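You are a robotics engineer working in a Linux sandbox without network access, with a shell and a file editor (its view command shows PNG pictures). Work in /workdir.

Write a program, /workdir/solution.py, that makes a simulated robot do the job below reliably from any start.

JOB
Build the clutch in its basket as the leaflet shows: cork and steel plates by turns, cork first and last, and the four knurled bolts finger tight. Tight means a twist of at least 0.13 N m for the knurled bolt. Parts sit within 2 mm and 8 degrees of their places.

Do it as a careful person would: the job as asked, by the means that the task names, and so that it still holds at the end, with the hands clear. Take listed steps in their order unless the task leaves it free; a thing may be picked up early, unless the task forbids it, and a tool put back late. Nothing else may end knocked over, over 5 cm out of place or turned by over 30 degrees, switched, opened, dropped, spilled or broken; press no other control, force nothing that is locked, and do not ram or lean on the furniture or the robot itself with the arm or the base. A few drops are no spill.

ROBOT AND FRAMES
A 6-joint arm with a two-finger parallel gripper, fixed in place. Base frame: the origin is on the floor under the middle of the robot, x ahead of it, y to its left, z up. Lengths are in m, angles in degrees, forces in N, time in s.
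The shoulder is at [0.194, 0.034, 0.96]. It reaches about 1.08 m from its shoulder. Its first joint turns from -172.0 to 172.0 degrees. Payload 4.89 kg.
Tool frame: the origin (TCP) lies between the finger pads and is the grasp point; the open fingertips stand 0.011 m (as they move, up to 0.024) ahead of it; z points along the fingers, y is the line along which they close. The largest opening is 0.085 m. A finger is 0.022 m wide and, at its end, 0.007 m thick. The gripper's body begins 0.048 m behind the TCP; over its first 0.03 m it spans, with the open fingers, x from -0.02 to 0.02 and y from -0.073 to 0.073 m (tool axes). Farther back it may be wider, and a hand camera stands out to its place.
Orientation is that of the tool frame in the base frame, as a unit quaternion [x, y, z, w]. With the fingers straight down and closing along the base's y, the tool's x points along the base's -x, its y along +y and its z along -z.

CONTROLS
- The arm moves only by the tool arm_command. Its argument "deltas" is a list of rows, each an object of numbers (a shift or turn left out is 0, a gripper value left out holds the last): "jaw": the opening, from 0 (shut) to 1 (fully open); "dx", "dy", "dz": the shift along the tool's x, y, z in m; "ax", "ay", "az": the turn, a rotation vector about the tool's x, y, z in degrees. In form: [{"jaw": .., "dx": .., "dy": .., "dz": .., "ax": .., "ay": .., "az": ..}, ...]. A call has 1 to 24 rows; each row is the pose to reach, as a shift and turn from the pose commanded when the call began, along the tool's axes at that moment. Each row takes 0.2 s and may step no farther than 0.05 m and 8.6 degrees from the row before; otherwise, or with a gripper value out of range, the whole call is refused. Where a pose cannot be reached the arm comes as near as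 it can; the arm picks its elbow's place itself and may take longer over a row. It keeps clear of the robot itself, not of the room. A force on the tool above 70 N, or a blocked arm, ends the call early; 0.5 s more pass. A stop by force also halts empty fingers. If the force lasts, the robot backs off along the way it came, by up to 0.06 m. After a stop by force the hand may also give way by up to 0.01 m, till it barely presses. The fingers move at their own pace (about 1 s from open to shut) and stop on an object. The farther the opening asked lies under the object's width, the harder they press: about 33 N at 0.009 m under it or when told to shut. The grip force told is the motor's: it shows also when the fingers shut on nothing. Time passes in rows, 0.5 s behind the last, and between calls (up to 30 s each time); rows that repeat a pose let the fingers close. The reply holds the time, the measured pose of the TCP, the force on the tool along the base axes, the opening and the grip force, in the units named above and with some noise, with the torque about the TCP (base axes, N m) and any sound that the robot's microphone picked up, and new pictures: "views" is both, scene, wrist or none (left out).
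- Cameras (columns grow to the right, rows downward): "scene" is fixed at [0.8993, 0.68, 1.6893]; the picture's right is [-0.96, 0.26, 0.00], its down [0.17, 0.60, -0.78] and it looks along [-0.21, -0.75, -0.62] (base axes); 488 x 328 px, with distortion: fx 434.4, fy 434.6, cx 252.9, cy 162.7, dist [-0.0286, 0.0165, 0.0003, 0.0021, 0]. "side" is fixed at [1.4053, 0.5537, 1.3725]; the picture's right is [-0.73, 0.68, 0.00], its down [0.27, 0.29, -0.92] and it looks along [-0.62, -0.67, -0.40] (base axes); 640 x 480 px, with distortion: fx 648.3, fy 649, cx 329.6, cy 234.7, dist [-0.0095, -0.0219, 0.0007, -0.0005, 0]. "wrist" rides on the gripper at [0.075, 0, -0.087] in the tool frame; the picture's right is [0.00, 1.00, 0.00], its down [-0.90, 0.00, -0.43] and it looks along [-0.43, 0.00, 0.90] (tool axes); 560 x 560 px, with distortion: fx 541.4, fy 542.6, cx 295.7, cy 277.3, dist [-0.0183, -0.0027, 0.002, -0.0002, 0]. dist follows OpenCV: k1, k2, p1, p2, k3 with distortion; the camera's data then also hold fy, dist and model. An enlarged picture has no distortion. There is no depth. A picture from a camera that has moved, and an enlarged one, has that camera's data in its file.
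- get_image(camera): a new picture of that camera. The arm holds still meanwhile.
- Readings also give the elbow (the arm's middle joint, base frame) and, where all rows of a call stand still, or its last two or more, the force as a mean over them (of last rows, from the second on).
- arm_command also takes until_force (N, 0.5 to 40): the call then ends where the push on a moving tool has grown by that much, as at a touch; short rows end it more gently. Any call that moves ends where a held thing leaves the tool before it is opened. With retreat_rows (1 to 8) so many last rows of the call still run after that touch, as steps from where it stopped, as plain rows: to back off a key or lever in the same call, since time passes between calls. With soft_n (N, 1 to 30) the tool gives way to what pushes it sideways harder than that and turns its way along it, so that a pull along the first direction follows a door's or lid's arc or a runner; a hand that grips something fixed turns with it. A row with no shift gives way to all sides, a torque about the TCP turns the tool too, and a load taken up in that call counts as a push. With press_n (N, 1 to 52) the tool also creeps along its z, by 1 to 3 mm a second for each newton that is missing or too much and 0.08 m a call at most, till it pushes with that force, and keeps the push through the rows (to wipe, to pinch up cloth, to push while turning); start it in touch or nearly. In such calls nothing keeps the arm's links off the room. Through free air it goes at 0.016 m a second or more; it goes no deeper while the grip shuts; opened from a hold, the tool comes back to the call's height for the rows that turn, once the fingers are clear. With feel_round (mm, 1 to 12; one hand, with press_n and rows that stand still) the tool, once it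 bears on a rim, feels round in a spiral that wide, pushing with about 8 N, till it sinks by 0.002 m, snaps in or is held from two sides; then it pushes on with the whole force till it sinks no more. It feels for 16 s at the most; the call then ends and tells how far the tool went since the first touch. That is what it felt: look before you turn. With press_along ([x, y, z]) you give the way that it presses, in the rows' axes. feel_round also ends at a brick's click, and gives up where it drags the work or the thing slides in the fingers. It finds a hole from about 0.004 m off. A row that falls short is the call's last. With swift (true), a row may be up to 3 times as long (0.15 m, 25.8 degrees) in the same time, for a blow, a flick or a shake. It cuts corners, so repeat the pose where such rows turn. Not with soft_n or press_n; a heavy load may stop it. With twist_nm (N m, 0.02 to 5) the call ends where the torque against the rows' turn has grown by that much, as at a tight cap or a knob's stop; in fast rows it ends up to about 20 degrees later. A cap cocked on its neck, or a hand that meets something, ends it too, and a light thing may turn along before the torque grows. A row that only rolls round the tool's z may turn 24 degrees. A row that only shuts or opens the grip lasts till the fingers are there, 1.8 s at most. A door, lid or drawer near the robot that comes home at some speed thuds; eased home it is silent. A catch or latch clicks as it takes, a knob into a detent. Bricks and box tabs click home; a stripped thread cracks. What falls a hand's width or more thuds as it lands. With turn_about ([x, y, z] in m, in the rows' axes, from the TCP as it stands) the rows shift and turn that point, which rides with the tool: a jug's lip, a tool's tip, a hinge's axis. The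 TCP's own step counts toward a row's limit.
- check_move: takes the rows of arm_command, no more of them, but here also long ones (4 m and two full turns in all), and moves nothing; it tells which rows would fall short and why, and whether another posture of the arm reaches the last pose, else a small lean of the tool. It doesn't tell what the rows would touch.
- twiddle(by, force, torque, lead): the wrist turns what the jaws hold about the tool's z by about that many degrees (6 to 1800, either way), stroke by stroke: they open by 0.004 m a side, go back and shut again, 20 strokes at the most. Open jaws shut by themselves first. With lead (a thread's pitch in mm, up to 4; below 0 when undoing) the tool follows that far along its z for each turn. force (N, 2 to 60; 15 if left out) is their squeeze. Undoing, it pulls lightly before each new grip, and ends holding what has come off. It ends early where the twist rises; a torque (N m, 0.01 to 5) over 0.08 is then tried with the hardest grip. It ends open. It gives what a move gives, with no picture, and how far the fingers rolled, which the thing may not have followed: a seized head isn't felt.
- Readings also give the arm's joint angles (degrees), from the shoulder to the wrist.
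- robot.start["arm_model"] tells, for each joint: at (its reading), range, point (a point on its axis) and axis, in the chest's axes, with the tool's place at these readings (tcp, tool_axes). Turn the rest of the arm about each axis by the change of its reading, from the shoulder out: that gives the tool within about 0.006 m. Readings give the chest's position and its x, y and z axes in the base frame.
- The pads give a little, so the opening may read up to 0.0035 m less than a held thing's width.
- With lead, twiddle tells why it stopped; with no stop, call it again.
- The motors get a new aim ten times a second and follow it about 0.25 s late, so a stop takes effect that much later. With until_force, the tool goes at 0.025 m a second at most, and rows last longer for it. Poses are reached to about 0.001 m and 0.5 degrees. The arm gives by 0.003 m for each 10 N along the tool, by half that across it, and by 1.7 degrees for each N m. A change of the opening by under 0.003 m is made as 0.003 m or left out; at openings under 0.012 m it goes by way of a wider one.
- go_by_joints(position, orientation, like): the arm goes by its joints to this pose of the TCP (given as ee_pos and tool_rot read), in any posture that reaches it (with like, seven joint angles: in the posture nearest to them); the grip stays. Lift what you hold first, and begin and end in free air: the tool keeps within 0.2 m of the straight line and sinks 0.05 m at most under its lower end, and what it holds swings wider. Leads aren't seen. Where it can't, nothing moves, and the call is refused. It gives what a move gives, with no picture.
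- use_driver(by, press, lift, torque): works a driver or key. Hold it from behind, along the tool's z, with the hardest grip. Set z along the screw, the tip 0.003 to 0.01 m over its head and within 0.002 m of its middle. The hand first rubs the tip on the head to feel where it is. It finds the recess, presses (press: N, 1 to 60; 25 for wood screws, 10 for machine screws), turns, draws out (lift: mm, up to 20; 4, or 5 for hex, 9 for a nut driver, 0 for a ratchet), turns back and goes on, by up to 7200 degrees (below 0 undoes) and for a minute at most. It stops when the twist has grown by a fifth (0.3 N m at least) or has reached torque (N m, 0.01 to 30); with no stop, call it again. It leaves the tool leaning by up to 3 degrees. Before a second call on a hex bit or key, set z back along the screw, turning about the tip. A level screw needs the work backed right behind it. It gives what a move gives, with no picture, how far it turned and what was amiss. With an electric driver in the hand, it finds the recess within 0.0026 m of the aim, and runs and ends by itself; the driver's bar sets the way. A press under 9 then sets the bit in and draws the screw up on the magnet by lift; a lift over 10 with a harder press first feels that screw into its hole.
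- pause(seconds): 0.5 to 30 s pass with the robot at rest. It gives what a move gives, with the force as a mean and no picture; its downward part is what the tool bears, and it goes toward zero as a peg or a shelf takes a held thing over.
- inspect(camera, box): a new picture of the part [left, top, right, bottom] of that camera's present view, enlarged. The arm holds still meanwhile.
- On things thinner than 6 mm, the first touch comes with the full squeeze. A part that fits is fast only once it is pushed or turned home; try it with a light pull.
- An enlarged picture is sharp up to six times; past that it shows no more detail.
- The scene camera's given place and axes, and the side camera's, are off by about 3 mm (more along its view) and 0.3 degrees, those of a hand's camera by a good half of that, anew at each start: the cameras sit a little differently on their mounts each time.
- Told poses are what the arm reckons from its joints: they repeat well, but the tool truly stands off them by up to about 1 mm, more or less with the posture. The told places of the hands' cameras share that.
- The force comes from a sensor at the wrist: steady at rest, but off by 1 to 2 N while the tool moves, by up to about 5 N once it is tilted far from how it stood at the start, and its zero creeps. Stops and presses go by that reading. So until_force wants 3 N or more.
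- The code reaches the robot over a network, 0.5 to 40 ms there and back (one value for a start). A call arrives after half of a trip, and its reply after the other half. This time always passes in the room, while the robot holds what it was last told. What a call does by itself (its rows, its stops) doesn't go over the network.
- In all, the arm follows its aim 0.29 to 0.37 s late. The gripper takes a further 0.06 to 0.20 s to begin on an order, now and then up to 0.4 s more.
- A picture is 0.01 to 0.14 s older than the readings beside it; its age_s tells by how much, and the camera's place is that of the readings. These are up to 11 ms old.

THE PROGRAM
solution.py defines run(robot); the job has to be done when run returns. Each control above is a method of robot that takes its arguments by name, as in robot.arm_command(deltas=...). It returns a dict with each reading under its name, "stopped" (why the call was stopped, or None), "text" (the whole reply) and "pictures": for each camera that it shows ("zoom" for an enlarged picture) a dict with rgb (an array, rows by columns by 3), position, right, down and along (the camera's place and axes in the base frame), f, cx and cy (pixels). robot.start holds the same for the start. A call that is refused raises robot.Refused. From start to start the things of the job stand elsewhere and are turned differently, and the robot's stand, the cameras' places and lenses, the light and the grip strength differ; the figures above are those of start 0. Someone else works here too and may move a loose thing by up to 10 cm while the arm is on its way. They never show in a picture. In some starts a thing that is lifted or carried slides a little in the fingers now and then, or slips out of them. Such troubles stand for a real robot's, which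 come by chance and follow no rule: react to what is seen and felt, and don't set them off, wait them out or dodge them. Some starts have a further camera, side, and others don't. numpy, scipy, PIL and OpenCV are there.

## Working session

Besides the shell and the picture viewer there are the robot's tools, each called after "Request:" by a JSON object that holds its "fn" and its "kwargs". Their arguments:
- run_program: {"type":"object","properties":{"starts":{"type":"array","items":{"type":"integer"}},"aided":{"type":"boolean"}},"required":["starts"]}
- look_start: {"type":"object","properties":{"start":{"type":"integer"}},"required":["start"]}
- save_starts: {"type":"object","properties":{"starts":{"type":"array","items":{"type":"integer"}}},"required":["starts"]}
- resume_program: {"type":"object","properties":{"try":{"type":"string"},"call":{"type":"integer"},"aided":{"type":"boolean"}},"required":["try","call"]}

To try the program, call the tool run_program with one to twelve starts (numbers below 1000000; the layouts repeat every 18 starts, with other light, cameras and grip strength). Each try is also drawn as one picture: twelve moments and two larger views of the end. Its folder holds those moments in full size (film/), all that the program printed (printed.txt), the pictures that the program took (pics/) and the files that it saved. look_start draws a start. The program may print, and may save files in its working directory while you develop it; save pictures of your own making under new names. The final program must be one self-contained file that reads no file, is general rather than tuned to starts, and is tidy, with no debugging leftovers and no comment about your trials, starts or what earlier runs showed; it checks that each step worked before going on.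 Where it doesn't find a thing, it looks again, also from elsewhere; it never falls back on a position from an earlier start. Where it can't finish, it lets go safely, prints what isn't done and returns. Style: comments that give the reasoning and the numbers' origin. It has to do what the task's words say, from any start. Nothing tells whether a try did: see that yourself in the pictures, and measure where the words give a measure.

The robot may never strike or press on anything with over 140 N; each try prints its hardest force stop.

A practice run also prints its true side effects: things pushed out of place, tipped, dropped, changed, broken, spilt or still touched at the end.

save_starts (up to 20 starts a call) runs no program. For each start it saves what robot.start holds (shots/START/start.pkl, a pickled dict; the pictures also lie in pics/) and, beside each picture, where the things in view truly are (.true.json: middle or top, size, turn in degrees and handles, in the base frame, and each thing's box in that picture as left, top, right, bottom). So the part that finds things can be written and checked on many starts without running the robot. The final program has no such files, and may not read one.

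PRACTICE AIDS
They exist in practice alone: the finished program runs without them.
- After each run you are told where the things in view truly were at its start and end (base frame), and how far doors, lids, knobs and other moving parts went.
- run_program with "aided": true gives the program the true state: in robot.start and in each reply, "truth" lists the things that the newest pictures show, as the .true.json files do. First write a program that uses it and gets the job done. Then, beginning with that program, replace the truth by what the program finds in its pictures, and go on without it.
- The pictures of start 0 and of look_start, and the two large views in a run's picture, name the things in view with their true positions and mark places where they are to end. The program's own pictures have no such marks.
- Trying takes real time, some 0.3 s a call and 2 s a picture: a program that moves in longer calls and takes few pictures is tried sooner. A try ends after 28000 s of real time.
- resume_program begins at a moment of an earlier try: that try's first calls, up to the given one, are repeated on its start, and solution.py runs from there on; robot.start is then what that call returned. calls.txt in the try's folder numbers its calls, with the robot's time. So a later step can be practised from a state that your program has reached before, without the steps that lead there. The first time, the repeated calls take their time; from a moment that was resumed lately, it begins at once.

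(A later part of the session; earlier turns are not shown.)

Request:
{"fn": "run_program", "kwargs": {"starts": [52,53,54,55,56,57,58,59]}}

```text
start 52: the program ran to its end; ended at 1133 s after 589 calls; force stops 0; side effects: none; picture: runs/048_start52/film.png
truly, at the start (base frame, m): thrust washer middle [0.734, -0.574, 0.759], turned -133.0 degrees; clutch hub middle [0.458, -0.46, 0.764], turned -132.0 degrees; pressure plate middle [0.383, -0.788, 0.761], turned -157.0 degrees; cork plate middle [0.653, -0.235, 0.759], turned -129.0 degrees; steel plate middle [0.322, -0.563, 0.759], turned -130.0 degrees; cork plate middle [0.559, -0.353, 0.759], turned -129.0 degrees; steel plate middle [0.225, -0.677, 0.759], turned -130.0 degrees; cork plate middle [0.765, -0.325, 0.759], turned -129.0 degrees; steel plate middle [0.432, -0.656, 0.759], turned -130.0 degrees; cork plate middle [0.672, -0.442, 0.759], turned -129.0 degrees; thrust button middle [0.735, -0.542, 0.758], turned 81.0 degrees; clutch spring middle [0.815, -0.082, 0.752], turned -118.0 degrees; clutch spring middle [0.852, -0.069, 0.752], turned -147.0 degrees; clutch spring middle [0.777, -0.511, 0.752], turned 155.0 degrees; clutch spring middle [0.907, -0.15, 0.752], turned 136.0 degrees; knurled bolt middle [0.09, -0.722, 0.749], turned -80.0 degrees
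truly, at the end (base frame, m): thrust washer middle [0.563, -0.562, 0.775], turned -149.0 degrees; clutch hub middle [0.562, -0.562, 0.8], turned -135.0 degrees; pressure plate middle [0.563, -0.563, 0.806], turned -135.0 degrees; cork plate middle [0.563, -0.562, 0.796], turned -135.0 degrees; steel plate middle [0.563, -0.563, 0.789], turned -135.0 degrees; cork plate middle [0.562, -0.562, 0.791], turned -135.0 degrees; steel plate middle [0.563, -0.562, 0.784], turned -135.0 degrees; cork plate middle [0.562, -0.562, 0.781], turned -135.0 degrees; steel plate middle [0.562, -0.562, 0.794], turned -135.0 degrees; cork plate middle [0.562, -0.562, 0.786], turned -135.0 degrees; thrust button middle [0.563, -0.563, 0.813], turned 52.0 degrees; clutch spring middle [0.562, -0.537, 0.814], turned -73.0 degrees; clutch spring middle [0.588, -0.562, 0.814], turned 157.0 degrees; clutch spring middle [0.537, -0.563, 0.814], turned 140.0 degrees; clutch spring middle [0.563, -0.588, 0.814], turned -179.0 degrees; knurled bolt middle [0.562, -0.588, 0.823], turned 14.0 degrees
bolt tight: the twist reached 0.22 N m
bolt tight: the twist reached 0.22 N m
bolt tight: the twist reached 0.22 N m
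bolt tight: the twist reached 0.22 N m
the clutch is built and its four bolts are tight

start 53: the program ran to its end; ended at 1246 s after 641 calls; force stops 0; side effects: none; picture: runs/048_start53/film.png
truly, at the start (base frame, m): thrust washer middle [0.747, -0.392, 0.759], turned -131.0 degrees; clutch hub middle [0.459, -0.255, 0.764], turned -46.0 degrees; pressure plate middle [0.418, -0.638, 0.758], turned 78.0 degrees; cork plate middle [0.73, -0.066, 0.759], turned -135.0 degrees; steel plate middle [0.386, -0.392, 0.759], turned -140.0 degrees; cork plate middle [0.624, -0.172, 0.759], turned -135.0 degrees; steel plate middle [0.27, -0.488, 0.759], turned -140.0 degrees; cork plate middle [0.832, -0.167, 0.759], turned -135.0 degrees; steel plate middle [0.477, -0.503, 0.759], turned -140.0 degrees; cork plate middle [0.726, -0.274, 0.759], turned -135.0 degrees; thrust button middle [0.316, -0.389, 0.758], turned 97.0 degrees; clutch spring middle [0.762, 0.073, 0.752], turned -38.0 degrees; clutch spring middle [0.958, -0.26, 0.752], turned 139.0 degrees; clutch spring middle [1.026, -0.214, 0.752], turned -173.0 degrees; clutch spring middle [0.593, -0.084, 0.752], turned -26.0 degrees; knurled bolt middle [0.154, -0.609, 0.757], turned -131.0 degrees
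truly, at the end (base frame, m): thrust washer middle [0.597, -0.386, 0.775], turned -147.0 degrees; clutch hub middle [0.598, -0.385, 0.8], turned -45.0 degrees; pressure plate middle [0.598, -0.386, 0.806], turned 135.0 degrees; cork plate middle [0.597, -0.385, 0.796], turned -135.0 degrees; steel plate middle [0.597, -0.385, 0.789], turned -135.0 degrees; cork plate middle [0.598, -0.385, 0.791], turned -134.0 degrees; steel plate middle [0.598, -0.385, 0.784], turned -134.0 degrees; cork plate middle [0.598, -0.385, 0.781], turned -135.0 degrees; steel plate middle [0.597, -0.386, 0.794], turned -134.0 degrees; cork plate middle [0.597, -0.385, 0.786], turned -135.0 degrees; thrust button middle [0.598, -0.386, 0.813], turned 97.0 degrees; clutch spring middle [0.623, -0.385, 0.814], turned -53.0 degrees; clutch spring middle [0.598, -0.412, 0.814], turned -160.0 degrees; clutch spring middle [0.572, -0.385, 0.814], turned 172.0 degrees; clutch spring middle [0.597, -0.359, 0.814], turned -86.0 degrees; knurled bolt middle [0.598, -0.359, 0.823], turned 148.0 degrees
thrust button: the fingers met something over the thrust button
bolt: the bolt has been moved
bolt tight: the twist reached 0.22 N m
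bolt tight: the twist reached 0.22 N m
bolt tight: the twist reached 0.22 N m
bolt tight: the twist reached 0.22 N m
the clutch is built and its four bolts are tight

start 54: the program ran to its end; ended at 1283 s after 600 calls; force stops 0; side effects: none; picture: runs/048_start54/film.png
truly, at the start (base frame, m): thrust washer middle [0.736, -0.545, 0.759], turned -135.0 degrees; clutch hub middle [0.475, -0.412, 0.764], turned 167.0 degrees; pressure plate middle [0.394, -0.767, 0.766], turned -157.0 degrees; cork plate middle [0.691, -0.177, 0.759], turned -135.0 degrees; steel plate middle [0.384, -0.554, 0.759], turned -135.0 degrees; cork plate middle [0.586, -0.283, 0.759], turned -135.0 degrees; steel plate middle [0.278, -0.66, 0.759], turned -135.0 degrees; cork plate middle [0.793, -0.279, 0.759], turned -135.0 degrees; steel plate middle [0.486, -0.655, 0.759], turned -135.0 degrees; cork plate middle [0.687, -0.385, 0.759], turned -135.0 degrees; thrust button middle [0.352, -0.644, 0.758], turned -61.0 degrees; clutch spring middle [0.872, -0.1, 0.752], turned -84.0 degrees; clutch spring middle [0.74, -0.073, 0.752], turned 120.0 degrees; clutch spring middle [0.959, -0.333, 0.752], turned 38.0 degrees; clutch spring middle [0.819, -0.053, 0.752], turned -172.0 degrees; knurled bolt middle [0.137, -0.811, 0.749], turned -135.0 degrees
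truly, at the end (base frame, m): thrust washer middle [0.598, -0.527, 0.775], turned -136.0 degrees; clutch hub middle [0.598, -0.527, 0.8], turned 135.0 degrees; pressure plate middle [0.598, -0.527, 0.806], turned -135.0 degrees; cork plate middle [0.598, -0.527, 0.796], turned -135.0 degrees; steel plate middle [0.598, -0.527, 0.784], turned -135.0 degrees; cork plate middle [0.598, -0.527, 0.786], turned -135.0 degrees; steel plate middle [0.598, -0.527, 0.789], turned -135.0 degrees; cork plate middle [0.598, -0.527, 0.781], turned -135.0 degrees; steel plate middle [0.597, -0.527, 0.794], turned -135.0 degrees; cork plate middle [0.598, -0.527, 0.791], turned -135.0 degrees; thrust button middle [0.598, -0.528, 0.813], turned -61.0 degrees; clutch spring middle [0.598, -0.552, 0.814], turned -160.0 degrees; clutch spring middle [0.598, -0.501, 0.814], turned 29.0 degrees; clutch spring middle [0.571, -0.527, 0.814], turned 7.0 degrees; clutch spring middle [0.624, -0.526, 0.814], turned 131.0 degrees; knurled bolt middle [0.624, -0.527, 0.823], turned -131.0 degrees
spring: the spring has been moved
bolt tight: the twist reached 0.17 N m
bolt tight: the twist reached 0.17 N m
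bolt tight: the twist reached 0.17 N m
bolt tight: the twist reached 0.17 N m
the clutch is built and its four bolts are tight

start 55: the program ran to its end; ended at 1289 s after 597 calls; force stops 0; side effects: none; picture: runs/048_start55/film.png
truly, at the start (base frame, m): thrust washer middle [0.669, -0.646, 0.759], turned -138.0 degrees; clutch hub middle [0.409, -0.481, 0.764], turned 107.0 degrees; pressure plate middle [0.309, -0.776, 0.765], turned 31.0 degrees; cork plate middle [0.66, -0.278, 0.759], turned -135.0 degrees; steel plate middle [0.314, -0.618, 0.759], turned -136.0 degrees; cork plate middle [0.554, -0.384, 0.759], turned -135.0 degrees; steel plate middle [0.207, -0.723, 0.759], turned -136.0 degrees; cork plate middle [0.762, -0.38, 0.759], turned -135.0 degrees; steel plate middle [0.415, -0.721, 0.759], turned -136.0 degrees; cork plate middle [0.656, -0.486, 0.759], turned -135.0 degrees; thrust button middle [0.502, -0.503, 0.748], turned -18.0 degrees; clutch spring middle [0.918, -0.276, 0.752], turned 165.0 degrees; clutch spring middle [0.959, -0.42, 0.752], turned -154.0 degrees; clutch spring middle [0.852, -0.16, 0.752], turned 134.0 degrees; clutch spring middle [0.847, -0.219, 0.752], turned -169.0 degrees; knurled bolt middle [0.104, -0.764, 0.751], turned 119.0 degrees
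truly, at the end (base frame, m): thrust washer middle [0.527, -0.597, 0.775], turned -139.0 degrees; clutch hub middle [0.527, -0.597, 0.8], turned 135.0 degrees; pressure plate middle [0.528, -0.597, 0.806], turned 45.0 degrees; cork plate middle [0.527, -0.597, 0.796], turned -135.0 degrees; steel plate middle [0.527, -0.597, 0.784], turned -135.0 degrees; cork plate middle [0.527, -0.598, 0.791], turned -135.0 degrees; steel plate middle [0.528, -0.597, 0.789], turned -135.0 degrees; cork plate middle [0.527, -0.598, 0.781], turned -135.0 degrees; steel plate middle [0.527, -0.597, 0.794], turned -135.0 degrees; cork plate middle [0.527, -0.598, 0.786], turned -135.0 degrees; thrust button middle [0.528, -0.598, 0.813], turned -12.0 degrees; clutch spring middle [0.527, -0.623, 0.814], turned 105.0 degrees; clutch spring middle [0.501, -0.598, 0.814], turned -155.0 degrees; clutch spring middle [0.553, -0.597, 0.814], turned 73.0 degrees; clutch spring middle [0.527, -0.572, 0.814], turned 131.0 degrees; knurled bolt middle [0.527, -0.623, 0.823], turned 11.0 degrees
bolt tight: the twist reached 0.17 N m
bolt tight: the twist reached 0.17 N m
bolt tight: the twist reached 0.22 N m
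bolt tight: the twist reached 0.17 N m
the clutch is built and its four bolts are tight

start 56: the program ran to its end; ended at 1282 s after 603 calls; force stops 0; side effects: none; picture: runs/048_start56/film.png
truly, at the start (base frame, m): thrust washer middle [0.649, -0.58, 0.759], turned -140.0 degrees; clutch hub middle [0.377, -0.447, 0.764], turned -76.0 degrees; pressure plate middle [0.277, -0.755, 0.765], turned 109.0 degrees; cork plate middle [0.624, -0.243, 0.759], turned -135.0 degrees; steel plate middle [0.284, -0.585, 0.759], turned -133.0 degrees; cork plate middle [0.518, -0.349, 0.759], turned -135.0 degrees; steel plate middle [0.181, -0.695, 0.759], turned -133.0 degrees; cork plate middle [0.726, -0.344, 0.759], turned -135.0 degrees; steel plate middle [0.389, -0.684, 0.759], turned -133.0 degrees; cork plate middle [0.62, -0.45, 0.759], turned -135.0 degrees; thrust button middle [0.632, -0.523, 0.75], turned 128.0 degrees; clutch spring middle [0.533, -0.215, 0.752], turned -129.0 degrees; clutch spring middle [0.818, -0.387, 0.752], turned 107.0 degrees; clutch spring middle [0.886, -0.436, 0.752], turned -49.0 degrees; clutch spring middle [0.799, -0.15, 0.752], turned -88.0 degrees; knurled bolt middle [0.052, -0.686, 0.749], turned 173.0 degrees
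truly, at the end (base frame, m): thrust washer middle [0.492, -0.562, 0.775], turned -154.0 degrees; clutch hub middle [0.492, -0.562, 0.8], turned -45.0 degrees; pressure plate middle [0.492, -0.563, 0.806], turned 135.0 degrees; cork plate middle [0.492, -0.563, 0.796], turned -135.0 degrees; steel plate middle [0.492, -0.562, 0.784], turned -135.0 degrees; cork plate middle [0.492, -0.562, 0.791], turned -135.0 degrees; steel plate middle [0.492, -0.562, 0.789], turned -135.0 degrees; cork plate middle [0.491, -0.562, 0.781], turned -135.0 degrees; steel plate middle [0.492, -0.562, 0.794], turned -135.0 degrees; cork plate middle [0.492, -0.562, 0.786], turned -135.0 degrees; thrust button middle [0.492, -0.562, 0.813], turned -141.0 degrees; clutch spring middle [0.491, -0.536, 0.814], turned -85.0 degrees; clutch spring middle [0.492, -0.588, 0.814], turned 167.0 degrees; clutch spring middle [0.466, -0.563, 0.814], turned -139.0 degrees; clutch spring middle [0.518, -0.562, 0.814], turned 152.0 degrees; knurled bolt middle [0.518, -0.562, 0.823], turned 171.0 degrees
bolt tight: the twist reached 0.22 N m
bolt tight: the twist reached 0.22 N m
bolt tight: the twist reached 0.17 N m
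bolt tight: the twist reached 0.17 N m
the clutch is built and its four bolts are tight

start 57: the program ran to its end; ended at 1747 s after 889 calls; force stops 0; side effects: none; picture: runs/048_start57/film.png
truly, at the start (base frame, m): thrust washer middle [0.729, -0.577, 0.759], turned -139.0 degrees; clutch hub middle [0.502, -0.389, 0.764], turned -129.0 degrees; pressure plate middle [0.38, -0.715, 0.766], turned 70.0 degrees; cork plate middle [0.73, -0.207, 0.759], turned -135.0 degrees; steel plate middle [0.392, -0.533, 0.759], turned -137.0 degrees; cork plate middle [0.624, -0.313, 0.759], turned -135.0 degrees; steel plate middle [0.282, -0.635, 0.759], turned -137.0 degrees; cork plate middle [0.832, -0.309, 0.759], turned -135.0 degrees; steel plate middle [0.49, -0.638, 0.759], turned -137.0 degrees; cork plate middle [0.726, -0.415, 0.759], turned -135.0 degrees; thrust button middle [0.413, -0.843, 0.75], turned -134.0 degrees; clutch spring middle [0.961, -0.247, 0.752], turned -121.0 degrees; clutch spring middle [0.863, -0.405, 0.752], turned 117.0 degrees; clutch spring middle [0.564, -0.252, 0.752], turned 179.0 degrees; clutch spring middle [0.937, -0.069, 0.752], turned -8.0 degrees; knurled bolt middle [0.134, -0.747, 0.749], turned -59.0 degrees
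truly, at the end (base frame, m): thrust washer middle [0.598, -0.527, 0.775], turned -139.0 degrees; clutch hub middle [0.597, -0.527, 0.8], turned -135.0 degrees; pressure plate middle [0.598, -0.527, 0.806], turned 135.0 degrees; cork plate middle [0.597, -0.527, 0.796], turned -135.0 degrees; steel plate middle [0.597, -0.527, 0.789], turned -135.0 degrees; cork plate middle [0.598, -0.527, 0.791], turned -135.0 degrees; steel plate middle [0.597, -0.527, 0.784], turned -135.0 degrees; cork plate middle [0.598, -0.527, 0.781], turned -135.0 degrees; steel plate middle [0.597, -0.528, 0.794], turned -135.0 degrees; cork plate middle [0.598, -0.527, 0.786], turned -135.0 degrees; thrust button middle [0.597, -0.526, 0.813], turned -118.0 degrees; clutch spring middle [0.571, -0.527, 0.814], turned -152.0 degrees; clutch spring middle [0.598, -0.553, 0.814], turned 27.0 degrees; clutch spring middle [0.597, -0.501, 0.814], turned 88.0 degrees; clutch spring middle [0.623, -0.527, 0.814], turned -101.0 degrees; knurled bolt middle [0.598, -0.501, 0.823], turned -32.0 degrees
cork plate: a move ended early (stopped in row 6: the held thing left the tool; the commanded pose is now the measured one)
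cork plate: a move ended early (stopped in row 10: the held thing left the tool; the commanded pose is now the measured one)
spring: the spring has been moved
bolt tight: the twist reached 0.22 N m
bolt tight: the twist reached 0.17 N m
bolt: the bolt isn't in its seat
bolt: the bolt doesn't show in the hand
bolt tight: the twist reached 0.17 N m
bolt: a move ended early (stopped in row 14: the held thing left the tool; the commanded pose is now the measured one)
bolt tight: the twist reached 0.17 N m
the clutch is built and its four bolts are tight

start 58: the program ran to its end; ended at 1376 s after 661 calls; force stops 0; side effects: none; picture: runs/048_start58/film.png
truly, at the start (base frame, m): thrust washer middle [0.611, 0.459, 0.759], turned -39.0 degrees; clutch hub middle [0.441, 0.234, 0.764], turned -38.0 degrees; pressure plate middle [0.786, 0.146, 0.766], turned 26.0 degrees; cork plate middle [0.246, 0.473, 0.759], turned -47.0 degrees; steel plate middle [0.579, 0.125, 0.759], turned -42.0 degrees; cork plate middle [0.349, 0.363, 0.759], turned -47.0 degrees; steel plate middle [0.691, 0.024, 0.759], turned -42.0 degrees; cork plate middle [0.352, 0.571, 0.759], turned -47.0 degrees; steel plate middle [0.675, 0.232, 0.759], turned -42.0 degrees; cork plate middle [0.454, 0.461, 0.759], turned -47.0 degrees; thrust button middle [0.863, 0.253, 0.75], turned -108.0 degrees; clutch spring middle [0.318, 0.74, 0.752], turned -11.0 degrees; clutch spring middle [0.113, 0.603, 0.752], turned -1.0 degrees; clutch spring middle [0.243, 0.65, 0.76], turned -171.0 degrees; clutch spring middle [0.192, 0.4, 0.752], turned -178.0 degrees; knurled bolt middle [0.73, -0.093, 0.749], turned -149.0 degrees
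truly, at the end (base frame, m): thrust washer middle [0.562, 0.351, 0.775], turned -42.0 degrees; clutch hub middle [0.562, 0.35, 0.8], turned -45.0 degrees; pressure plate middle [0.563, 0.35, 0.806], turned 45.0 degrees; cork plate middle [0.562, 0.35, 0.796], turned -45.0 degrees; steel plate middle [0.563, 0.35, 0.789], turned -45.0 degrees; cork plate middle [0.562, 0.35, 0.791], turned -44.0 degrees; steel plate middle [0.563, 0.349, 0.784], turned -45.0 degrees; cork plate middle [0.562, 0.35, 0.781], turned -45.0 degrees; steel plate middle [0.563, 0.35, 0.794], turned -45.0 degrees; cork plate middle [0.562, 0.35, 0.786], turned -44.0 degrees; thrust button middle [0.563, 0.35, 0.813], turned -92.0 degrees; clutch spring middle [0.562, 0.324, 0.814], turned -12.0 degrees; clutch spring middle [0.537, 0.35, 0.814], turned -91.0 degrees; clutch spring middle [0.589, 0.35, 0.814], turned 143.0 degrees; clutch spring middle [0.562, 0.375, 0.814], turned 122.0 degrees; knurled bolt middle [0.536, 0.35, 0.823], turned 101.0 degrees
bolt tight: the twist reached 0.17 N m
bolt tight: the twist reached 0.17 N m
bolt tight: the twist reached 0.17 N m
bolt: the bolt has been moved
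bolt: the fingers met something over the bolt
bolt tight: the twist reached 0.17 N m
the clutch is built and its four bolts are tight

start 59: the program ran to its end; ended at 1305 s after 672 calls; force stops 0; side effects: none; picture: runs/048_start59/film.png
truly, at the start (base frame, m): thrust washer middle [0.699, -0.461, 0.759], turned -132.0 degrees; clutch hub middle [0.396, -0.309, 0.764], turned -101.0 degrees; pressure plate middle [0.351, -0.638, 0.767], turned 133.0 degrees; cork plate middle [0.66, -0.136, 0.759], turned -135.0 degrees; steel plate middle [0.313, -0.483, 0.759], turned -135.0 degrees; cork plate middle [0.554, -0.243, 0.759], turned -135.0 degrees; steel plate middle [0.207, -0.589, 0.759], turned -135.0 degrees; cork plate middle [0.762, -0.238, 0.759], turned -135.0 degrees; steel plate middle [0.415, -0.585, 0.759], turned -135.0 degrees; cork plate middle [0.655, -0.344, 0.759], turned -135.0 degrees; thrust button middle [0.33, -0.492, 0.758], turned 78.0 degrees; clutch spring middle [0.596, -0.068, 0.752], turned -125.0 degrees; clutch spring middle [0.856, -0.283, 0.752], turned -80.0 degrees; clutch spring middle [0.811, -0.466, 0.752], turned 112.0 degrees; clutch spring middle [0.766, -0.435, 0.752], turned 37.0 degrees; knurled bolt middle [0.079, -0.668, 0.749], turned -6.0 degrees
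truly, at the end (base frame, m): thrust washer middle [0.526, -0.457, 0.775], turned -146.0 degrees; clutch hub middle [0.527, -0.456, 0.8], turned -135.0 degrees; pressure plate middle [0.527, -0.456, 0.806], turned 135.0 degrees; cork plate middle [0.527, -0.456, 0.796], turned -135.0 degrees; steel plate middle [0.527, -0.457, 0.789], turned -135.0 degrees; cork plate middle [0.527, -0.456, 0.791], turned -135.0 degrees; steel plate middle [0.527, -0.456, 0.784], turned -135.0 degrees; cork plate middle [0.527, -0.456, 0.781], turned -135.0 degrees; steel plate middle [0.527, -0.456, 0.794], turned -135.0 degrees; cork plate middle [0.527, -0.456, 0.786], turned -135.0 degrees; thrust button middle [0.528, -0.456, 0.813], turned 47.0 degrees; clutch spring middle [0.527, -0.431, 0.814], turned 175.0 degrees; clutch spring middle [0.553, -0.456, 0.814], turned 176.0 degrees; clutch spring middle [0.501, -0.457, 0.814], turned 131.0 degrees; clutch spring middle [0.527, -0.483, 0.814], turned 97.0 degrees; knurled bolt middle [0.527, -0.43, 0.823], turned 68.0 degrees
thrust button: the thrust button doesn't go in
bolt tight: the twist reached 0.22 N m
bolt tight: the twist reached 0.22 N m
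bolt tight: the twist reached 0.22 N m
bolt tight: the twist reached 0.22 N m
the clutch is built and its four bolts are tight
```

```bash
cd /workdir; cmp solution.py /tmp/final_v1.py && echo same; ls runs/048_start57 runs/048_start57/film; ls runs/048_start57/pics | tail -8; ls runs/048_start57/pics | wc -l; grep -nE 'held thing|thud|sound' runs/048_start5*/calls.txt | cut -c1-220 | head -20; head -5 runs/048_start57/calls.txt | cut -c1-300
```

```text
same
runs/048_start57:
calls.txt
film
film.png
pics
printed.txt
solution.py

runs/048_start57/film:
00_0s.png
01_38s.png
02_113s.png
03_163s.png
04_258s.png
05_373s.png
06_611s.png
07_844s.png
08_1041s.png
09_1235s.png
10_1537s.png
11_1747s.png
924_zoom.json
924_zoom.png
927_zoom.json
927_zoom.png
947_zoom.json
947_zoom.png
949_zoom.json
949_zoom.png
582
1 2.5 s arm_command
2 2.5 s get_image
3 4.6 s arm_command
4 4.6 s inspect
5 8.4 s arm_command
```

```bash
cd /workdir && cat > dev/ends.py <<'EOF'
import sys,glob,cv2,numpy as np
ims=[]
for d in sys.argv[1:]:
    fs=sorted(glob.glob(d+'/pics/*_zoom.png'),key=lambda f:int(f.split('/')[-1].split('_')[0]))
    for f in fs[-1:]:
        im=cv2.resize(cv2.imread(f),(400,400),interpolation=cv2.INTER_AREA)
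        cv2.putText(im,d.split('_')[-1],(6,20),0,.7,(255,255,255),2); ims.append(im)
while len(ims)%4: ims.append(0*ims[0])
cv2.imwrite('pics/ends.png',np.vstack([np.hstack(ims[i:i+4]) for i in range(0,len(ims),4)]))
EOF
python3 dev/ends.py runs/048_start5?
```

```text
(no output)
```

View /workdir/pics/ends.png

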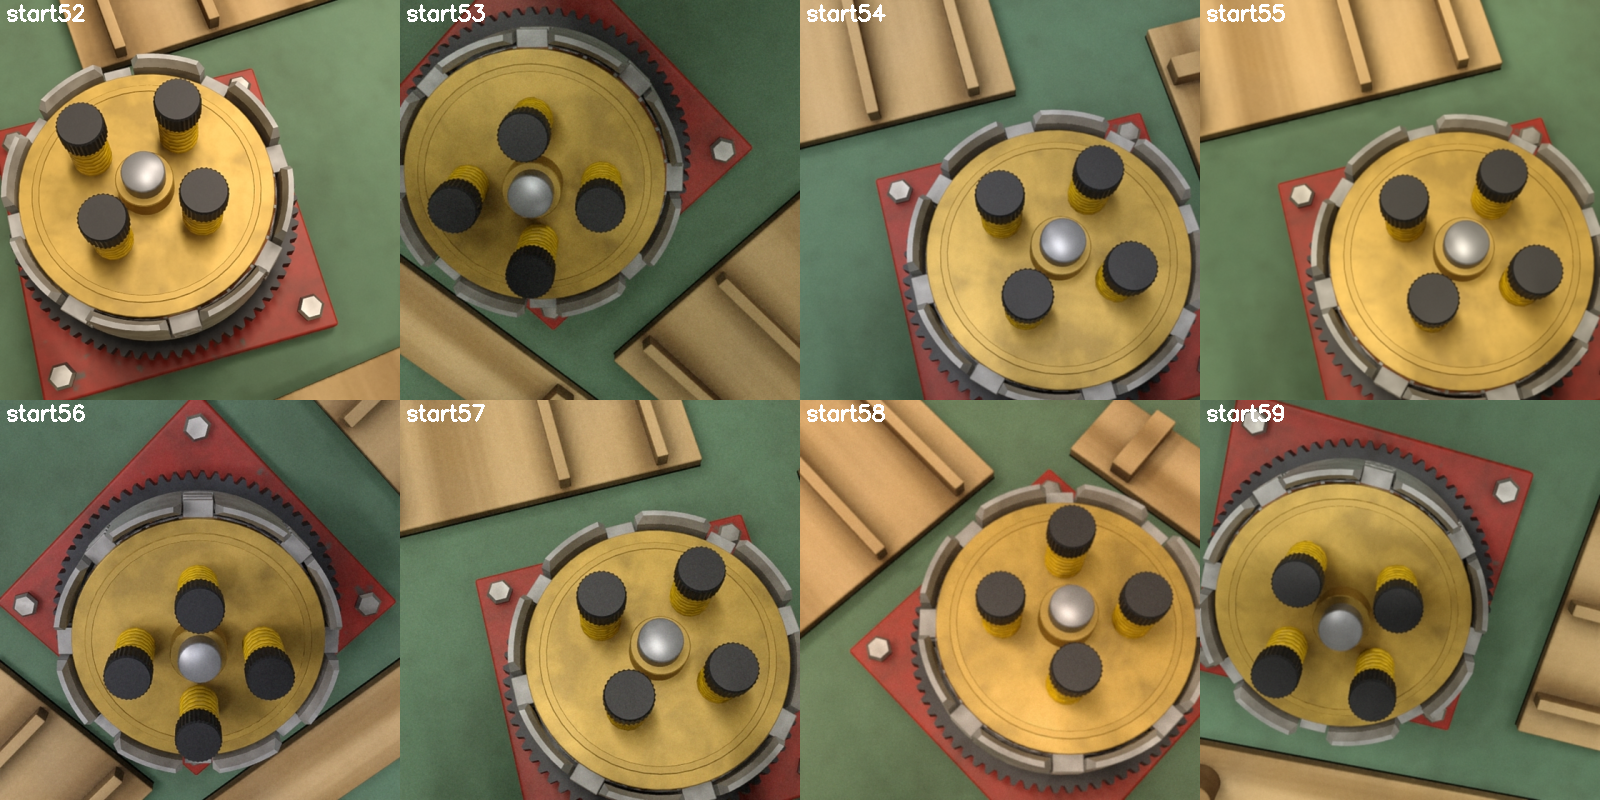

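Request:
{"fn": "run_program", "kwargs": {"starts": [60,61,62,63,64,65,66,67]}}

```text
start 60: the program ran to its end; ended at 1572 s after 799 calls; force stops 0; side effects: none; picture: runs/049_start60/film.png
truly, at the start (base frame, m): thrust washer middle [0.672, -0.542, 0.759], turned -135.0 degrees; clutch hub middle [0.414, -0.407, 0.764], turned 35.0 degrees; pressure plate middle [0.315, -0.683, 0.764], turned 112.0 degrees; cork plate middle [0.66, -0.207, 0.759], turned -135.0 degrees; steel plate middle [0.313, -0.554, 0.759], turned -135.0 degrees; cork plate middle [0.554, -0.313, 0.759], turned -135.0 degrees; steel plate middle [0.207, -0.66, 0.759], turned -135.0 degrees; cork plate middle [0.762, -0.309, 0.759], turned -135.0 degrees; steel plate middle [0.415, -0.655, 0.759], turned -135.0 degrees; cork plate middle [0.656, -0.415, 0.759], turned -135.0 degrees; thrust button middle [0.641, -0.668, 0.75], turned -59.0 degrees; clutch spring middle [0.742, -0.018, 0.752], turned 119.0 degrees; clutch spring middle [0.683, -0.071, 0.752], turned -134.0 degrees; clutch spring middle [0.807, -0.414, 0.752], turned -81.0 degrees; clutch spring middle [0.866, -0.15, 0.752], turned 20.0 degrees; knurled bolt middle [0.093, -0.649, 0.749], turned 168.0 degrees
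truly, at the end (base frame, m): thrust washer middle [0.528, -0.527, 0.775], turned -151.0 degrees; clutch hub middle [0.527, -0.527, 0.8], turned 45.0 degrees; pressure plate middle [0.527, -0.527, 0.806], turned 135.0 degrees; cork plate middle [0.527, -0.527, 0.796], turned -135.0 degrees; steel plate middle [0.527, -0.527, 0.784], turned -135.0 degrees; cork plate middle [0.527, -0.527, 0.786], turned -135.0 degrees; steel plate middle [0.527, -0.527, 0.789], turned -135.0 degrees; cork plate middle [0.527, -0.526, 0.781], turned -135.0 degrees; steel plate middle [0.527, -0.528, 0.794], turned -135.0 degrees; cork plate middle [0.527, -0.527, 0.791], turned -135.0 degrees; thrust button middle [0.527, -0.527, 0.813], turned -57.0 degrees; clutch spring middle [0.553, -0.527, 0.814], turned 43.0 degrees; clutch spring middle [0.527, -0.501, 0.814], turned -119.0 degrees; clutch spring middle [0.527, -0.553, 0.814], turned -68.0 degrees; clutch spring middle [0.501, -0.527, 0.814], turned -71.0 degrees; knurled bolt middle [0.501, -0.527, 0.823], turned 172.0 degrees
bolt: the bolt doesn't show in the hand
bolt: the fingers met something over the bolt
bolt tight: the twist reached 0.17 N m
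bolt tight: the twist reached 0.17 N m
bolt: the bolt doesn't show in the hand
bolt: the bolt doesn't show in the hand
bolt tight: the twist reached 0.17 N m
bolt tight: the twist reached 0.22 N m
the clutch is built and its four bolts are tight

start 61: the program ran to its end; ended at 1209 s after 643 calls; force stops 0; side effects: none; picture: runs/049_start61/film.png
truly, at the start (base frame, m): thrust washer middle [0.634, -0.523, 0.759], turned -143.0 degrees; clutch hub middle [0.436, -0.36, 0.764], turned -69.0 degrees; pressure plate middle [0.337, -0.7, 0.763], turned -15.0 degrees; cork plate middle [0.66, -0.136, 0.759], turned -135.0 degrees; steel plate middle [0.304, -0.472, 0.759], turned -135.0 degrees; cork plate middle [0.554, -0.243, 0.759], turned -135.0 degrees; steel plate middle [0.198, -0.578, 0.759], turned -135.0 degrees; cork plate middle [0.762, -0.238, 0.759], turned -135.0 degrees; steel plate middle [0.406, -0.573, 0.759], turned -135.0 degrees; cork plate middle [0.655, -0.344, 0.759], turned -135.0 degrees; thrust button middle [0.331, -0.398, 0.75], turned 148.0 degrees; clutch spring middle [0.73, 0.053, 0.752], turned 54.0 degrees; clutch spring middle [0.858, -0.279, 0.752], turned -68.0 degrees; clutch spring middle [0.728, -0.033, 0.76], turned -74.0 degrees; clutch spring middle [0.895, -0.118, 0.752], turned -30.0 degrees; knurled bolt middle [0.058, -0.656, 0.749], turned -37.0 degrees
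truly, at the end (base frame, m): thrust washer middle [0.527, -0.456, 0.775], turned -142.0 degrees; clutch hub middle [0.527, -0.456, 0.8], turned -45.0 degrees; pressure plate middle [0.527, -0.457, 0.806], turned 46.0 degrees; cork plate middle [0.527, -0.456, 0.796], turned -135.0 degrees; steel plate middle [0.527, -0.456, 0.794], turned -134.0 degrees; cork plate middle [0.527, -0.456, 0.791], turned -135.0 degrees; steel plate middle [0.526, -0.456, 0.784], turned -135.0 degrees; cork plate middle [0.527, -0.456, 0.781], turned -135.0 degrees; steel plate middle [0.526, -0.457, 0.789], turned -135.0 degrees; cork plate middle [0.527, -0.456, 0.786], turned -135.0 degrees; thrust button middle [0.527, -0.457, 0.813], turned 117.0 degrees; clutch spring middle [0.553, -0.456, 0.814], turned -20.0 degrees; clutch spring middle [0.5, -0.457, 0.814], turned -172.0 degrees; clutch spring middle [0.526, -0.429, 0.814], turned -118.0 degrees; clutch spring middle [0.528, -0.483, 0.814], turned -135.0 degrees; knurled bolt middle [0.527, -0.482, 0.823], turned -106.0 degrees
thrust button: the fingers met something over the thrust button
bolt tight: the twist reached 0.22 N m
bolt tight: the twist reached 0.22 N m
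bolt tight: the twist reached 0.22 N m
bolt: a move ended early (stopped in row 13: the held thing left the tool; the commanded pose is now the measured one)
bolt tight: the twist reached 0.22 N m
the clutch is built and its four bolts are tight

start 62: the program ran to its end; ended at 1423 s after 688 calls; force stops 0; side effects: none; picture: runs/049_start62/film.png
truly, at the start (base frame, m): thrust washer middle [0.66, -0.472, 0.759], turned -127.0 degrees; clutch hub middle [0.402, -0.355, 0.764], turned -127.0 degrees; pressure plate middle [0.355, -0.71, 0.758], turned -124.0 degrees; cork plate middle [0.637, -0.134, 0.759], turned -133.0 degrees; steel plate middle [0.301, -0.456, 0.759], turned -135.0 degrees; cork plate middle [0.534, -0.242, 0.759], turned -133.0 degrees; steel plate middle [0.195, -0.563, 0.759], turned -135.0 degrees; cork plate middle [0.742, -0.233, 0.759], turned -133.0 degrees; steel plate middle [0.403, -0.558, 0.759], turned -135.0 degrees; cork plate middle [0.639, -0.342, 0.759], turned -133.0 degrees; thrust button middle [0.336, -0.546, 0.758], turned 31.0 degrees; clutch spring middle [0.476, -0.176, 0.752], turned -136.0 degrees; clutch spring middle [0.744, 0.059, 0.752], turned -85.0 degrees; clutch spring middle [0.905, -0.074, 0.752], turned -43.0 degrees; clutch spring middle [0.859, -0.346, 0.752], turned -173.0 degrees; knurled bolt middle [0.082, -0.685, 0.749], turned 94.0 degrees
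truly, at the end (base frame, m): thrust washer middle [0.527, -0.457, 0.775], turned -143.0 degrees; clutch hub middle [0.527, -0.456, 0.8], turned -135.0 degrees; pressure plate middle [0.527, -0.457, 0.806], turned -135.0 degrees; cork plate middle [0.527, -0.456, 0.796], turned -135.0 degrees; steel plate middle [0.527, -0.456, 0.794], turned -135.0 degrees; cork plate middle [0.527, -0.456, 0.791], turned -134.0 degrees; steel plate middle [0.527, -0.457, 0.784], turned -135.0 degrees; cork plate middle [0.527, -0.456, 0.781], turned -135.0 degrees; steel plate middle [0.527, -0.456, 0.789], turned -134.0 degrees; cork plate middle [0.527, -0.456, 0.786], turned -135.0 degrees; thrust button middle [0.527, -0.457, 0.813], turned 44.0 degrees; clutch spring middle [0.527, -0.431, 0.814], turned -122.0 degrees; clutch spring middle [0.553, -0.456, 0.814], turned 80.0 degrees; clutch spring middle [0.527, -0.483, 0.814], turned -119.0 degrees; clutch spring middle [0.501, -0.456, 0.814], turned -174.0 degrees; knurled bolt middle [0.553, -0.456, 0.823], turned 129.0 degrees
steel plate: a move ended early (stopped in row 5: the held thing left the tool; the commanded pose is now the measured one)
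cork plate: a move ended early (stopped in row 10: the held thing left the tool; the commanded pose is now the measured one)
spring: the spring doesn't show in the hand
bolt tight: the twist reached 0.17 N m
bolt tight: the twist reached 0.22 N m
bolt tight: the twist reached 0.17 N m
bolt tight: the twist reached 0.17 N m
the clutch is built and its four bolts are tight

start 63: the program ran to its end; ended at 1229 s after 642 calls; force stops 0; side effects: none; picture: runs/049_start63/film.png
truly, at the start (base frame, m): thrust washer middle [0.736, -0.404, 0.759], turned -135.0 degrees; clutch hub middle [0.472, -0.286, 0.764], turned 39.0 degrees; pressure plate middle [0.382, -0.581, 0.766], turned 53.0 degrees; cork plate middle [0.714, -0.052, 0.759], turned -134.0 degrees; steel plate middle [0.377, -0.403, 0.759], turned -132.0 degrees; cork plate middle [0.609, -0.16, 0.759], turned -134.0 degrees; steel plate middle [0.276, -0.514, 0.759], turned -132.0 degrees; cork plate middle [0.817, -0.152, 0.759], turned -134.0 degrees; steel plate middle [0.483, -0.5, 0.759], turned -132.0 degrees; cork plate middle [0.713, -0.26, 0.759], turned -134.0 degrees; thrust button middle [0.729, -0.329, 0.75], turned 3.0 degrees; clutch spring middle [0.868, 0.037, 0.752], turned -157.0 degrees; clutch spring middle [0.833, -0.305, 0.752], turned -94.0 degrees; clutch spring middle [0.914, -0.187, 0.752], turned -37.0 degrees; clutch spring middle [0.934, 0.092, 0.752], turned -5.0 degrees; knurled bolt middle [0.148, -0.576, 0.757], turned 94.0 degrees
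truly, at the end (base frame, m): thrust washer middle [0.597, -0.385, 0.775], turned -136.0 degrees; clutch hub middle [0.597, -0.385, 0.8], turned 45.0 degrees; pressure plate middle [0.597, -0.386, 0.806], turned 45.0 degrees; cork plate middle [0.597, -0.386, 0.791], turned -135.0 degrees; steel plate middle [0.598, -0.385, 0.794], turned -135.0 degrees; cork plate middle [0.597, -0.385, 0.781], turned -135.0 degrees; steel plate middle [0.598, -0.385, 0.789], turned -135.0 degrees; cork plate middle [0.598, -0.385, 0.796], turned -135.0 degrees; steel plate middle [0.598, -0.386, 0.784], turned -135.0 degrees; cork plate middle [0.598, -0.385, 0.786], turned -135.0 degrees; thrust button middle [0.597, -0.385, 0.813], turned 3.0 degrees; clutch spring middle [0.598, -0.36, 0.814], turned -111.0 degrees; clutch spring middle [0.623, -0.386, 0.814], turned -79.0 degrees; clutch spring middle [0.572, -0.386, 0.814], turned -143.0 degrees; clutch spring middle [0.598, -0.411, 0.814], turned -50.0 degrees; knurled bolt middle [0.571, -0.385, 0.823], turned 173.0 degrees
spring: the spring has been moved
bolt tight: the twist reached 0.22 N m
bolt tight: the twist reached 0.22 N m
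bolt tight: the twist reached 0.22 N m
bolt: the bolt doesn't show in the hand
bolt tight: the twist reached 0.22 N m
the clutch is built and its four bolts are tight

start 64: the program ran to its end; ended at 1342 s after 691 calls; force stops 0; side effects: none; picture: runs/049_start64/film.png
truly, at the start (base frame, m): thrust washer middle [0.788, -0.501, 0.759], turned -128.0 degrees; clutch hub middle [0.482, -0.414, 0.764], turned 55.0 degrees; pressure plate middle [0.424, -0.722, 0.767], turned 176.0 degrees; cork plate middle [0.729, -0.207, 0.759], turned -137.0 degrees; steel plate middle [0.384, -0.554, 0.759], turned -135.0 degrees; cork plate middle [0.619, -0.309, 0.759], turned -137.0 degrees; steel plate middle [0.278, -0.66, 0.759], turned -135.0 degrees; cork plate middle [0.827, -0.312, 0.759], turned -137.0 degrees; steel plate middle [0.486, -0.655, 0.759], turned -135.0 degrees; cork plate middle [0.717, -0.414, 0.759], turned -137.0 degrees; thrust button middle [0.466, -0.841, 0.75], turned 46.0 degrees; clutch spring middle [0.953, -0.416, 0.752], turned -164.0 degrees; clutch spring middle [0.817, -0.009, 0.752], turned -114.0 degrees; clutch spring middle [0.968, -0.168, 0.752], turned 176.0 degrees; clutch spring middle [0.955, -0.273, 0.752], turned -168.0 degrees; knurled bolt middle [0.195, -0.631, 0.749], turned -138.0 degrees
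truly, at the end (base frame, m): thrust washer middle [0.598, -0.527, 0.775], turned -143.0 degrees; clutch hub middle [0.598, -0.527, 0.8], turned 45.0 degrees; pressure plate middle [0.598, -0.526, 0.806], turned -135.0 degrees; cork plate middle [0.598, -0.527, 0.791], turned -135.0 degrees; steel plate middle [0.598, -0.527, 0.784], turned -135.0 degrees; cork plate middle [0.597, -0.527, 0.796], turned -135.0 degrees; steel plate middle [0.598, -0.527, 0.789], turned -135.0 degrees; cork plate middle [0.598, -0.527, 0.781], turned -135.0 degrees; steel plate middle [0.598, -0.527, 0.794], turned -135.0 degrees; cork plate middle [0.598, -0.527, 0.786], turned -135.0 degrees; thrust button middle [0.598, -0.526, 0.813], turned 105.0 degrees; clutch spring middle [0.572, -0.527, 0.814], turned -164.0 degrees; clutch spring middle [0.598, -0.502, 0.814], turned -113.0 degrees; clutch spring middle [0.624, -0.527, 0.814], turned -52.0 degrees; clutch spring middle [0.598, -0.554, 0.814], turned -123.0 degrees; knurled bolt middle [0.624, -0.527, 0.823], turned -123.0 degrees
spring: the spring has been moved
bolt: the bolt doesn't show in the hand
bolt tight: the twist reached 0.22 N m
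bolt tight: the twist reached 0.22 N m
bolt tight: the twist reached 0.22 N m
bolt tight: the twist reached 0.22 N m
the clutch is built and its four bolts are tight

start 65: the program ran to its end; ended at 1183 s after 597 calls; force stops 0; side effects: none; picture: runs/049_start65/film.png
truly, at the start (base frame, m): thrust washer middle [0.665, -0.474, 0.759], turned -135.0 degrees; clutch hub middle [0.401, -0.31, 0.764], turned -99.0 degrees; pressure plate middle [0.298, -0.595, 0.764], turned 144.0 degrees; cork plate middle [0.66, -0.136, 0.759], turned -135.0 degrees; steel plate middle [0.296, -0.46, 0.759], turned -136.0 degrees; cork plate middle [0.554, -0.242, 0.759], turned -135.0 degrees; steel plate middle [0.188, -0.564, 0.759], turned -136.0 degrees; cork plate middle [0.762, -0.238, 0.759], turned -135.0 degrees; steel plate middle [0.396, -0.564, 0.759], turned -136.0 degrees; cork plate middle [0.656, -0.344, 0.759], turned -135.0 degrees; thrust button middle [0.708, -0.525, 0.75], turned -15.0 degrees; clutch spring middle [0.495, -0.178, 0.752], turned 55.0 degrees; clutch spring middle [0.894, -0.194, 0.752], turned 138.0 degrees; clutch spring middle [0.75, 0.004, 0.752], turned 83.0 degrees; clutch spring middle [0.673, -0.007, 0.752], turned -19.0 degrees; knurled bolt middle [0.066, -0.656, 0.749], turned 141.0 degrees
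truly, at the end (base frame, m): thrust washer middle [0.528, -0.456, 0.775], turned -151.0 degrees; clutch hub middle [0.527, -0.456, 0.8], turned -135.0 degrees; pressure plate middle [0.528, -0.457, 0.806], turned 135.0 degrees; cork plate middle [0.527, -0.456, 0.796], turned -134.0 degrees; steel plate middle [0.527, -0.456, 0.789], turned -135.0 degrees; cork plate middle [0.527, -0.456, 0.786], turned -134.0 degrees; steel plate middle [0.527, -0.456, 0.784], turned -134.0 degrees; cork plate middle [0.527, -0.456, 0.781], turned -135.0 degrees; steel plate middle [0.528, -0.456, 0.794], turned -134.0 degrees; cork plate middle [0.527, -0.456, 0.791], turned -135.0 degrees; thrust button middle [0.528, -0.457, 0.813], turned -29.0 degrees; clutch spring middle [0.528, -0.482, 0.814], turned -5.0 degrees; clutch spring middle [0.502, -0.456, 0.814], turned 124.0 degrees; clutch spring middle [0.527, -0.431, 0.814], turned 129.0 degrees; clutch spring middle [0.554, -0.456, 0.814], turned -139.0 degrees; knurled bolt middle [0.527, -0.482, 0.823], turned 144.0 degrees
bolt tight: the twist reached 0.22 N m
bolt tight: the twist reached 0.22 N m
bolt tight: the twist reached 0.22 N m
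bolt tight: the twist reached 0.22 N m
the clutch is built and its four bolts are tight

start 66: the program ran to its end; ended at 1362 s after 710 calls; force stops 0; side effects: none; picture: runs/049_start66/film.png
truly, at the start (base frame, m): thrust washer middle [0.706, -0.613, 0.759], turned -141.0 degrees; clutch hub middle [0.474, -0.442, 0.764], turned 37.0 degrees; pressure plate middle [0.376, -0.726, 0.767], turned -146.0 degrees; cork plate middle [0.695, -0.242, 0.759], turned -135.0 degrees; steel plate middle [0.359, -0.576, 0.759], turned -135.0 degrees; cork plate middle [0.589, -0.348, 0.759], turned -135.0 degrees; steel plate middle [0.253, -0.682, 0.759], turned -135.0 degrees; cork plate middle [0.797, -0.344, 0.759], turned -135.0 degrees; steel plate middle [0.461, -0.677, 0.759], turned -135.0 degrees; cork plate middle [0.691, -0.45, 0.759], turned -135.0 degrees; thrust button middle [0.338, -0.464, 0.75], turned 150.0 degrees; clutch spring middle [0.971, -0.222, 0.752], turned 81.0 degrees; clutch spring middle [0.821, -0.52, 0.752], turned 141.0 degrees; clutch spring middle [0.869, -0.523, 0.752], turned 90.0 degrees; clutch spring middle [0.585, -0.229, 0.752], turned -9.0 degrees; knurled bolt middle [0.106, -0.809, 0.749], turned 74.0 degrees
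truly, at the end (base frame, m): thrust washer middle [0.563, -0.561, 0.775], turned -147.0 degrees; clutch hub middle [0.562, -0.562, 0.8], turned 45.0 degrees; pressure plate middle [0.562, -0.562, 0.806], turned -135.0 degrees; cork plate middle [0.562, -0.562, 0.796], turned -180.0 degrees; steel plate middle [0.562, -0.562, 0.784], turned -134.0 degrees; cork plate middle [0.562, -0.562, 0.791], turned -135.0 degrees; steel plate middle [0.562, -0.562, 0.789], turned -135.0 degrees; cork plate middle [0.562, -0.562, 0.781], turned -135.0 degrees; steel plate middle [0.562, -0.562, 0.794], turned -135.0 degrees; cork plate middle [0.563, -0.562, 0.786], turned -135.0 degrees; thrust button middle [0.562, -0.562, 0.813], turned 151.0 degrees; clutch spring middle [0.589, -0.562, 0.814], turned 51.0 degrees; clutch spring middle [0.537, -0.562, 0.814], turned 51.0 degrees; clutch spring middle [0.562, -0.589, 0.814], turned 75.0 degrees; clutch spring middle [0.562, -0.536, 0.814], turned -39.0 degrees; knurled bolt middle [0.588, -0.562, 0.823], turned 50.0 degrees
cork plate: a move ended early (stopped in row 4: the held thing left the tool; the commanded pose is now the measured one)
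thrust button: the thrust button doesn't go in
bolt tight: the twist reached 0.22 N m
bolt tight: the twist reached 0.22 N m
bolt tight: the twist reached 0.22 N m
bolt tight: the twist reached 0.22 N m
the clutch is built and its four bolts are tight

start 67: the program ran to its end; ended at 1132 s after 568 calls; force stops 0; side effects: none; picture: runs/049_start67/film.png
truly, at the start (base frame, m): thrust washer middle [0.659, -0.415, 0.759], turned -130.0 degrees; clutch hub middle [0.363, -0.348, 0.764], turned 75.0 degrees; pressure plate middle [0.297, -0.682, 0.759], turned -49.0 degrees; cork plate middle [0.589, -0.136, 0.759], turned -135.0 degrees; steel plate middle [0.232, -0.454, 0.759], turned -134.0 degrees; cork plate middle [0.483, -0.242, 0.759], turned -135.0 degrees; steel plate middle [0.128, -0.561, 0.759], turned -134.0 degrees; cork plate middle [0.691, -0.238, 0.759], turned -135.0 degrees; steel plate middle [0.336, -0.554, 0.759], turned -134.0 degrees; cork plate middle [0.585, -0.344, 0.759], turned -135.0 degrees; thrust button middle [0.343, -0.562, 0.758], turned 63.0 degrees; clutch spring middle [0.45, -0.158, 0.752], turned -178.0 degrees; clutch spring middle [0.736, -0.066, 0.76], turned -150.0 degrees; clutch spring middle [0.643, 0.045, 0.752], turned -41.0 degrees; clutch spring middle [0.698, -0.028, 0.748], turned 34.0 degrees; knurled bolt middle [0.008, -0.721, 0.749], turned -7.0 degrees
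truly, at the end (base frame, m): thrust washer middle [0.456, -0.456, 0.775], turned -145.0 degrees; clutch hub middle [0.456, -0.456, 0.8], turned 45.0 degrees; pressure plate middle [0.456, -0.457, 0.806], turned -45.0 degrees; cork plate middle [0.457, -0.456, 0.796], turned -135.0 degrees; steel plate middle [0.456, -0.456, 0.794], turned -135.0 degrees; cork plate middle [0.456, -0.456, 0.791], turned -135.0 degrees; steel plate middle [0.456, -0.457, 0.784], turned -135.0 degrees; cork plate middle [0.456, -0.456, 0.781], turned -135.0 degrees; steel plate middle [0.456, -0.457, 0.789], turned -135.0 degrees; cork plate middle [0.456, -0.456, 0.786], turned -135.0 degrees; thrust button middle [0.456, -0.456, 0.813], turned 77.0 degrees; clutch spring middle [0.429, -0.456, 0.814], turned 167.0 degrees; clutch spring middle [0.456, -0.482, 0.814], turned 164.0 degrees; clutch spring middle [0.482, -0.456, 0.814], turned -11.0 degrees; clutch spring middle [0.456, -0.43, 0.814], turned 85.0 degrees; knurled bolt middle [0.456, -0.43, 0.823], turned 72.0 degrees
bolt tight: the twist reached 0.22 N m
bolt tight: the twist reached 0.22 N m
bolt tight: the twist reached 0.17 N m
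bolt tight: the twist reached 0.17 N m
the clutch is built and its four bolts are tight
```

```bash
cd /workdir; cmp solution.py /tmp/final_v1.py && echo same; python3 dev/ends.py runs/049_start6?; cat runs/04[89]_start*/printed.txt | grep -v 'bolt tight' | sed 's/(stopped in row [0-9]*/(/' | sort | uniq -c | sort -rn | cut -c1-150
```

```text
same
     16 the clutch is built and its four bolts are tight
      6 bolt: the bolt doesn't show in the hand
      4 spring: the spring has been moved
      4 cork plate: a move ended early (: the held thing left the tool; the commanded pose is now the measured one)
      2 thrust button: the thrust button doesn't go in
      2 thrust button: the fingers met something over the thrust button
      2 bolt: the fingers met something over the bolt
      2 bolt: the bolt has been moved
      2 bolt: a move ended early (: the held thing left the tool; the commanded pose is now the measured one)
      1 steel plate: a move ended early (: the held thing left the tool; the commanded pose is now the measured one)
      1 spring: the spring doesn't show in the hand
      1 bolt: the bolt isn't in its seat
```

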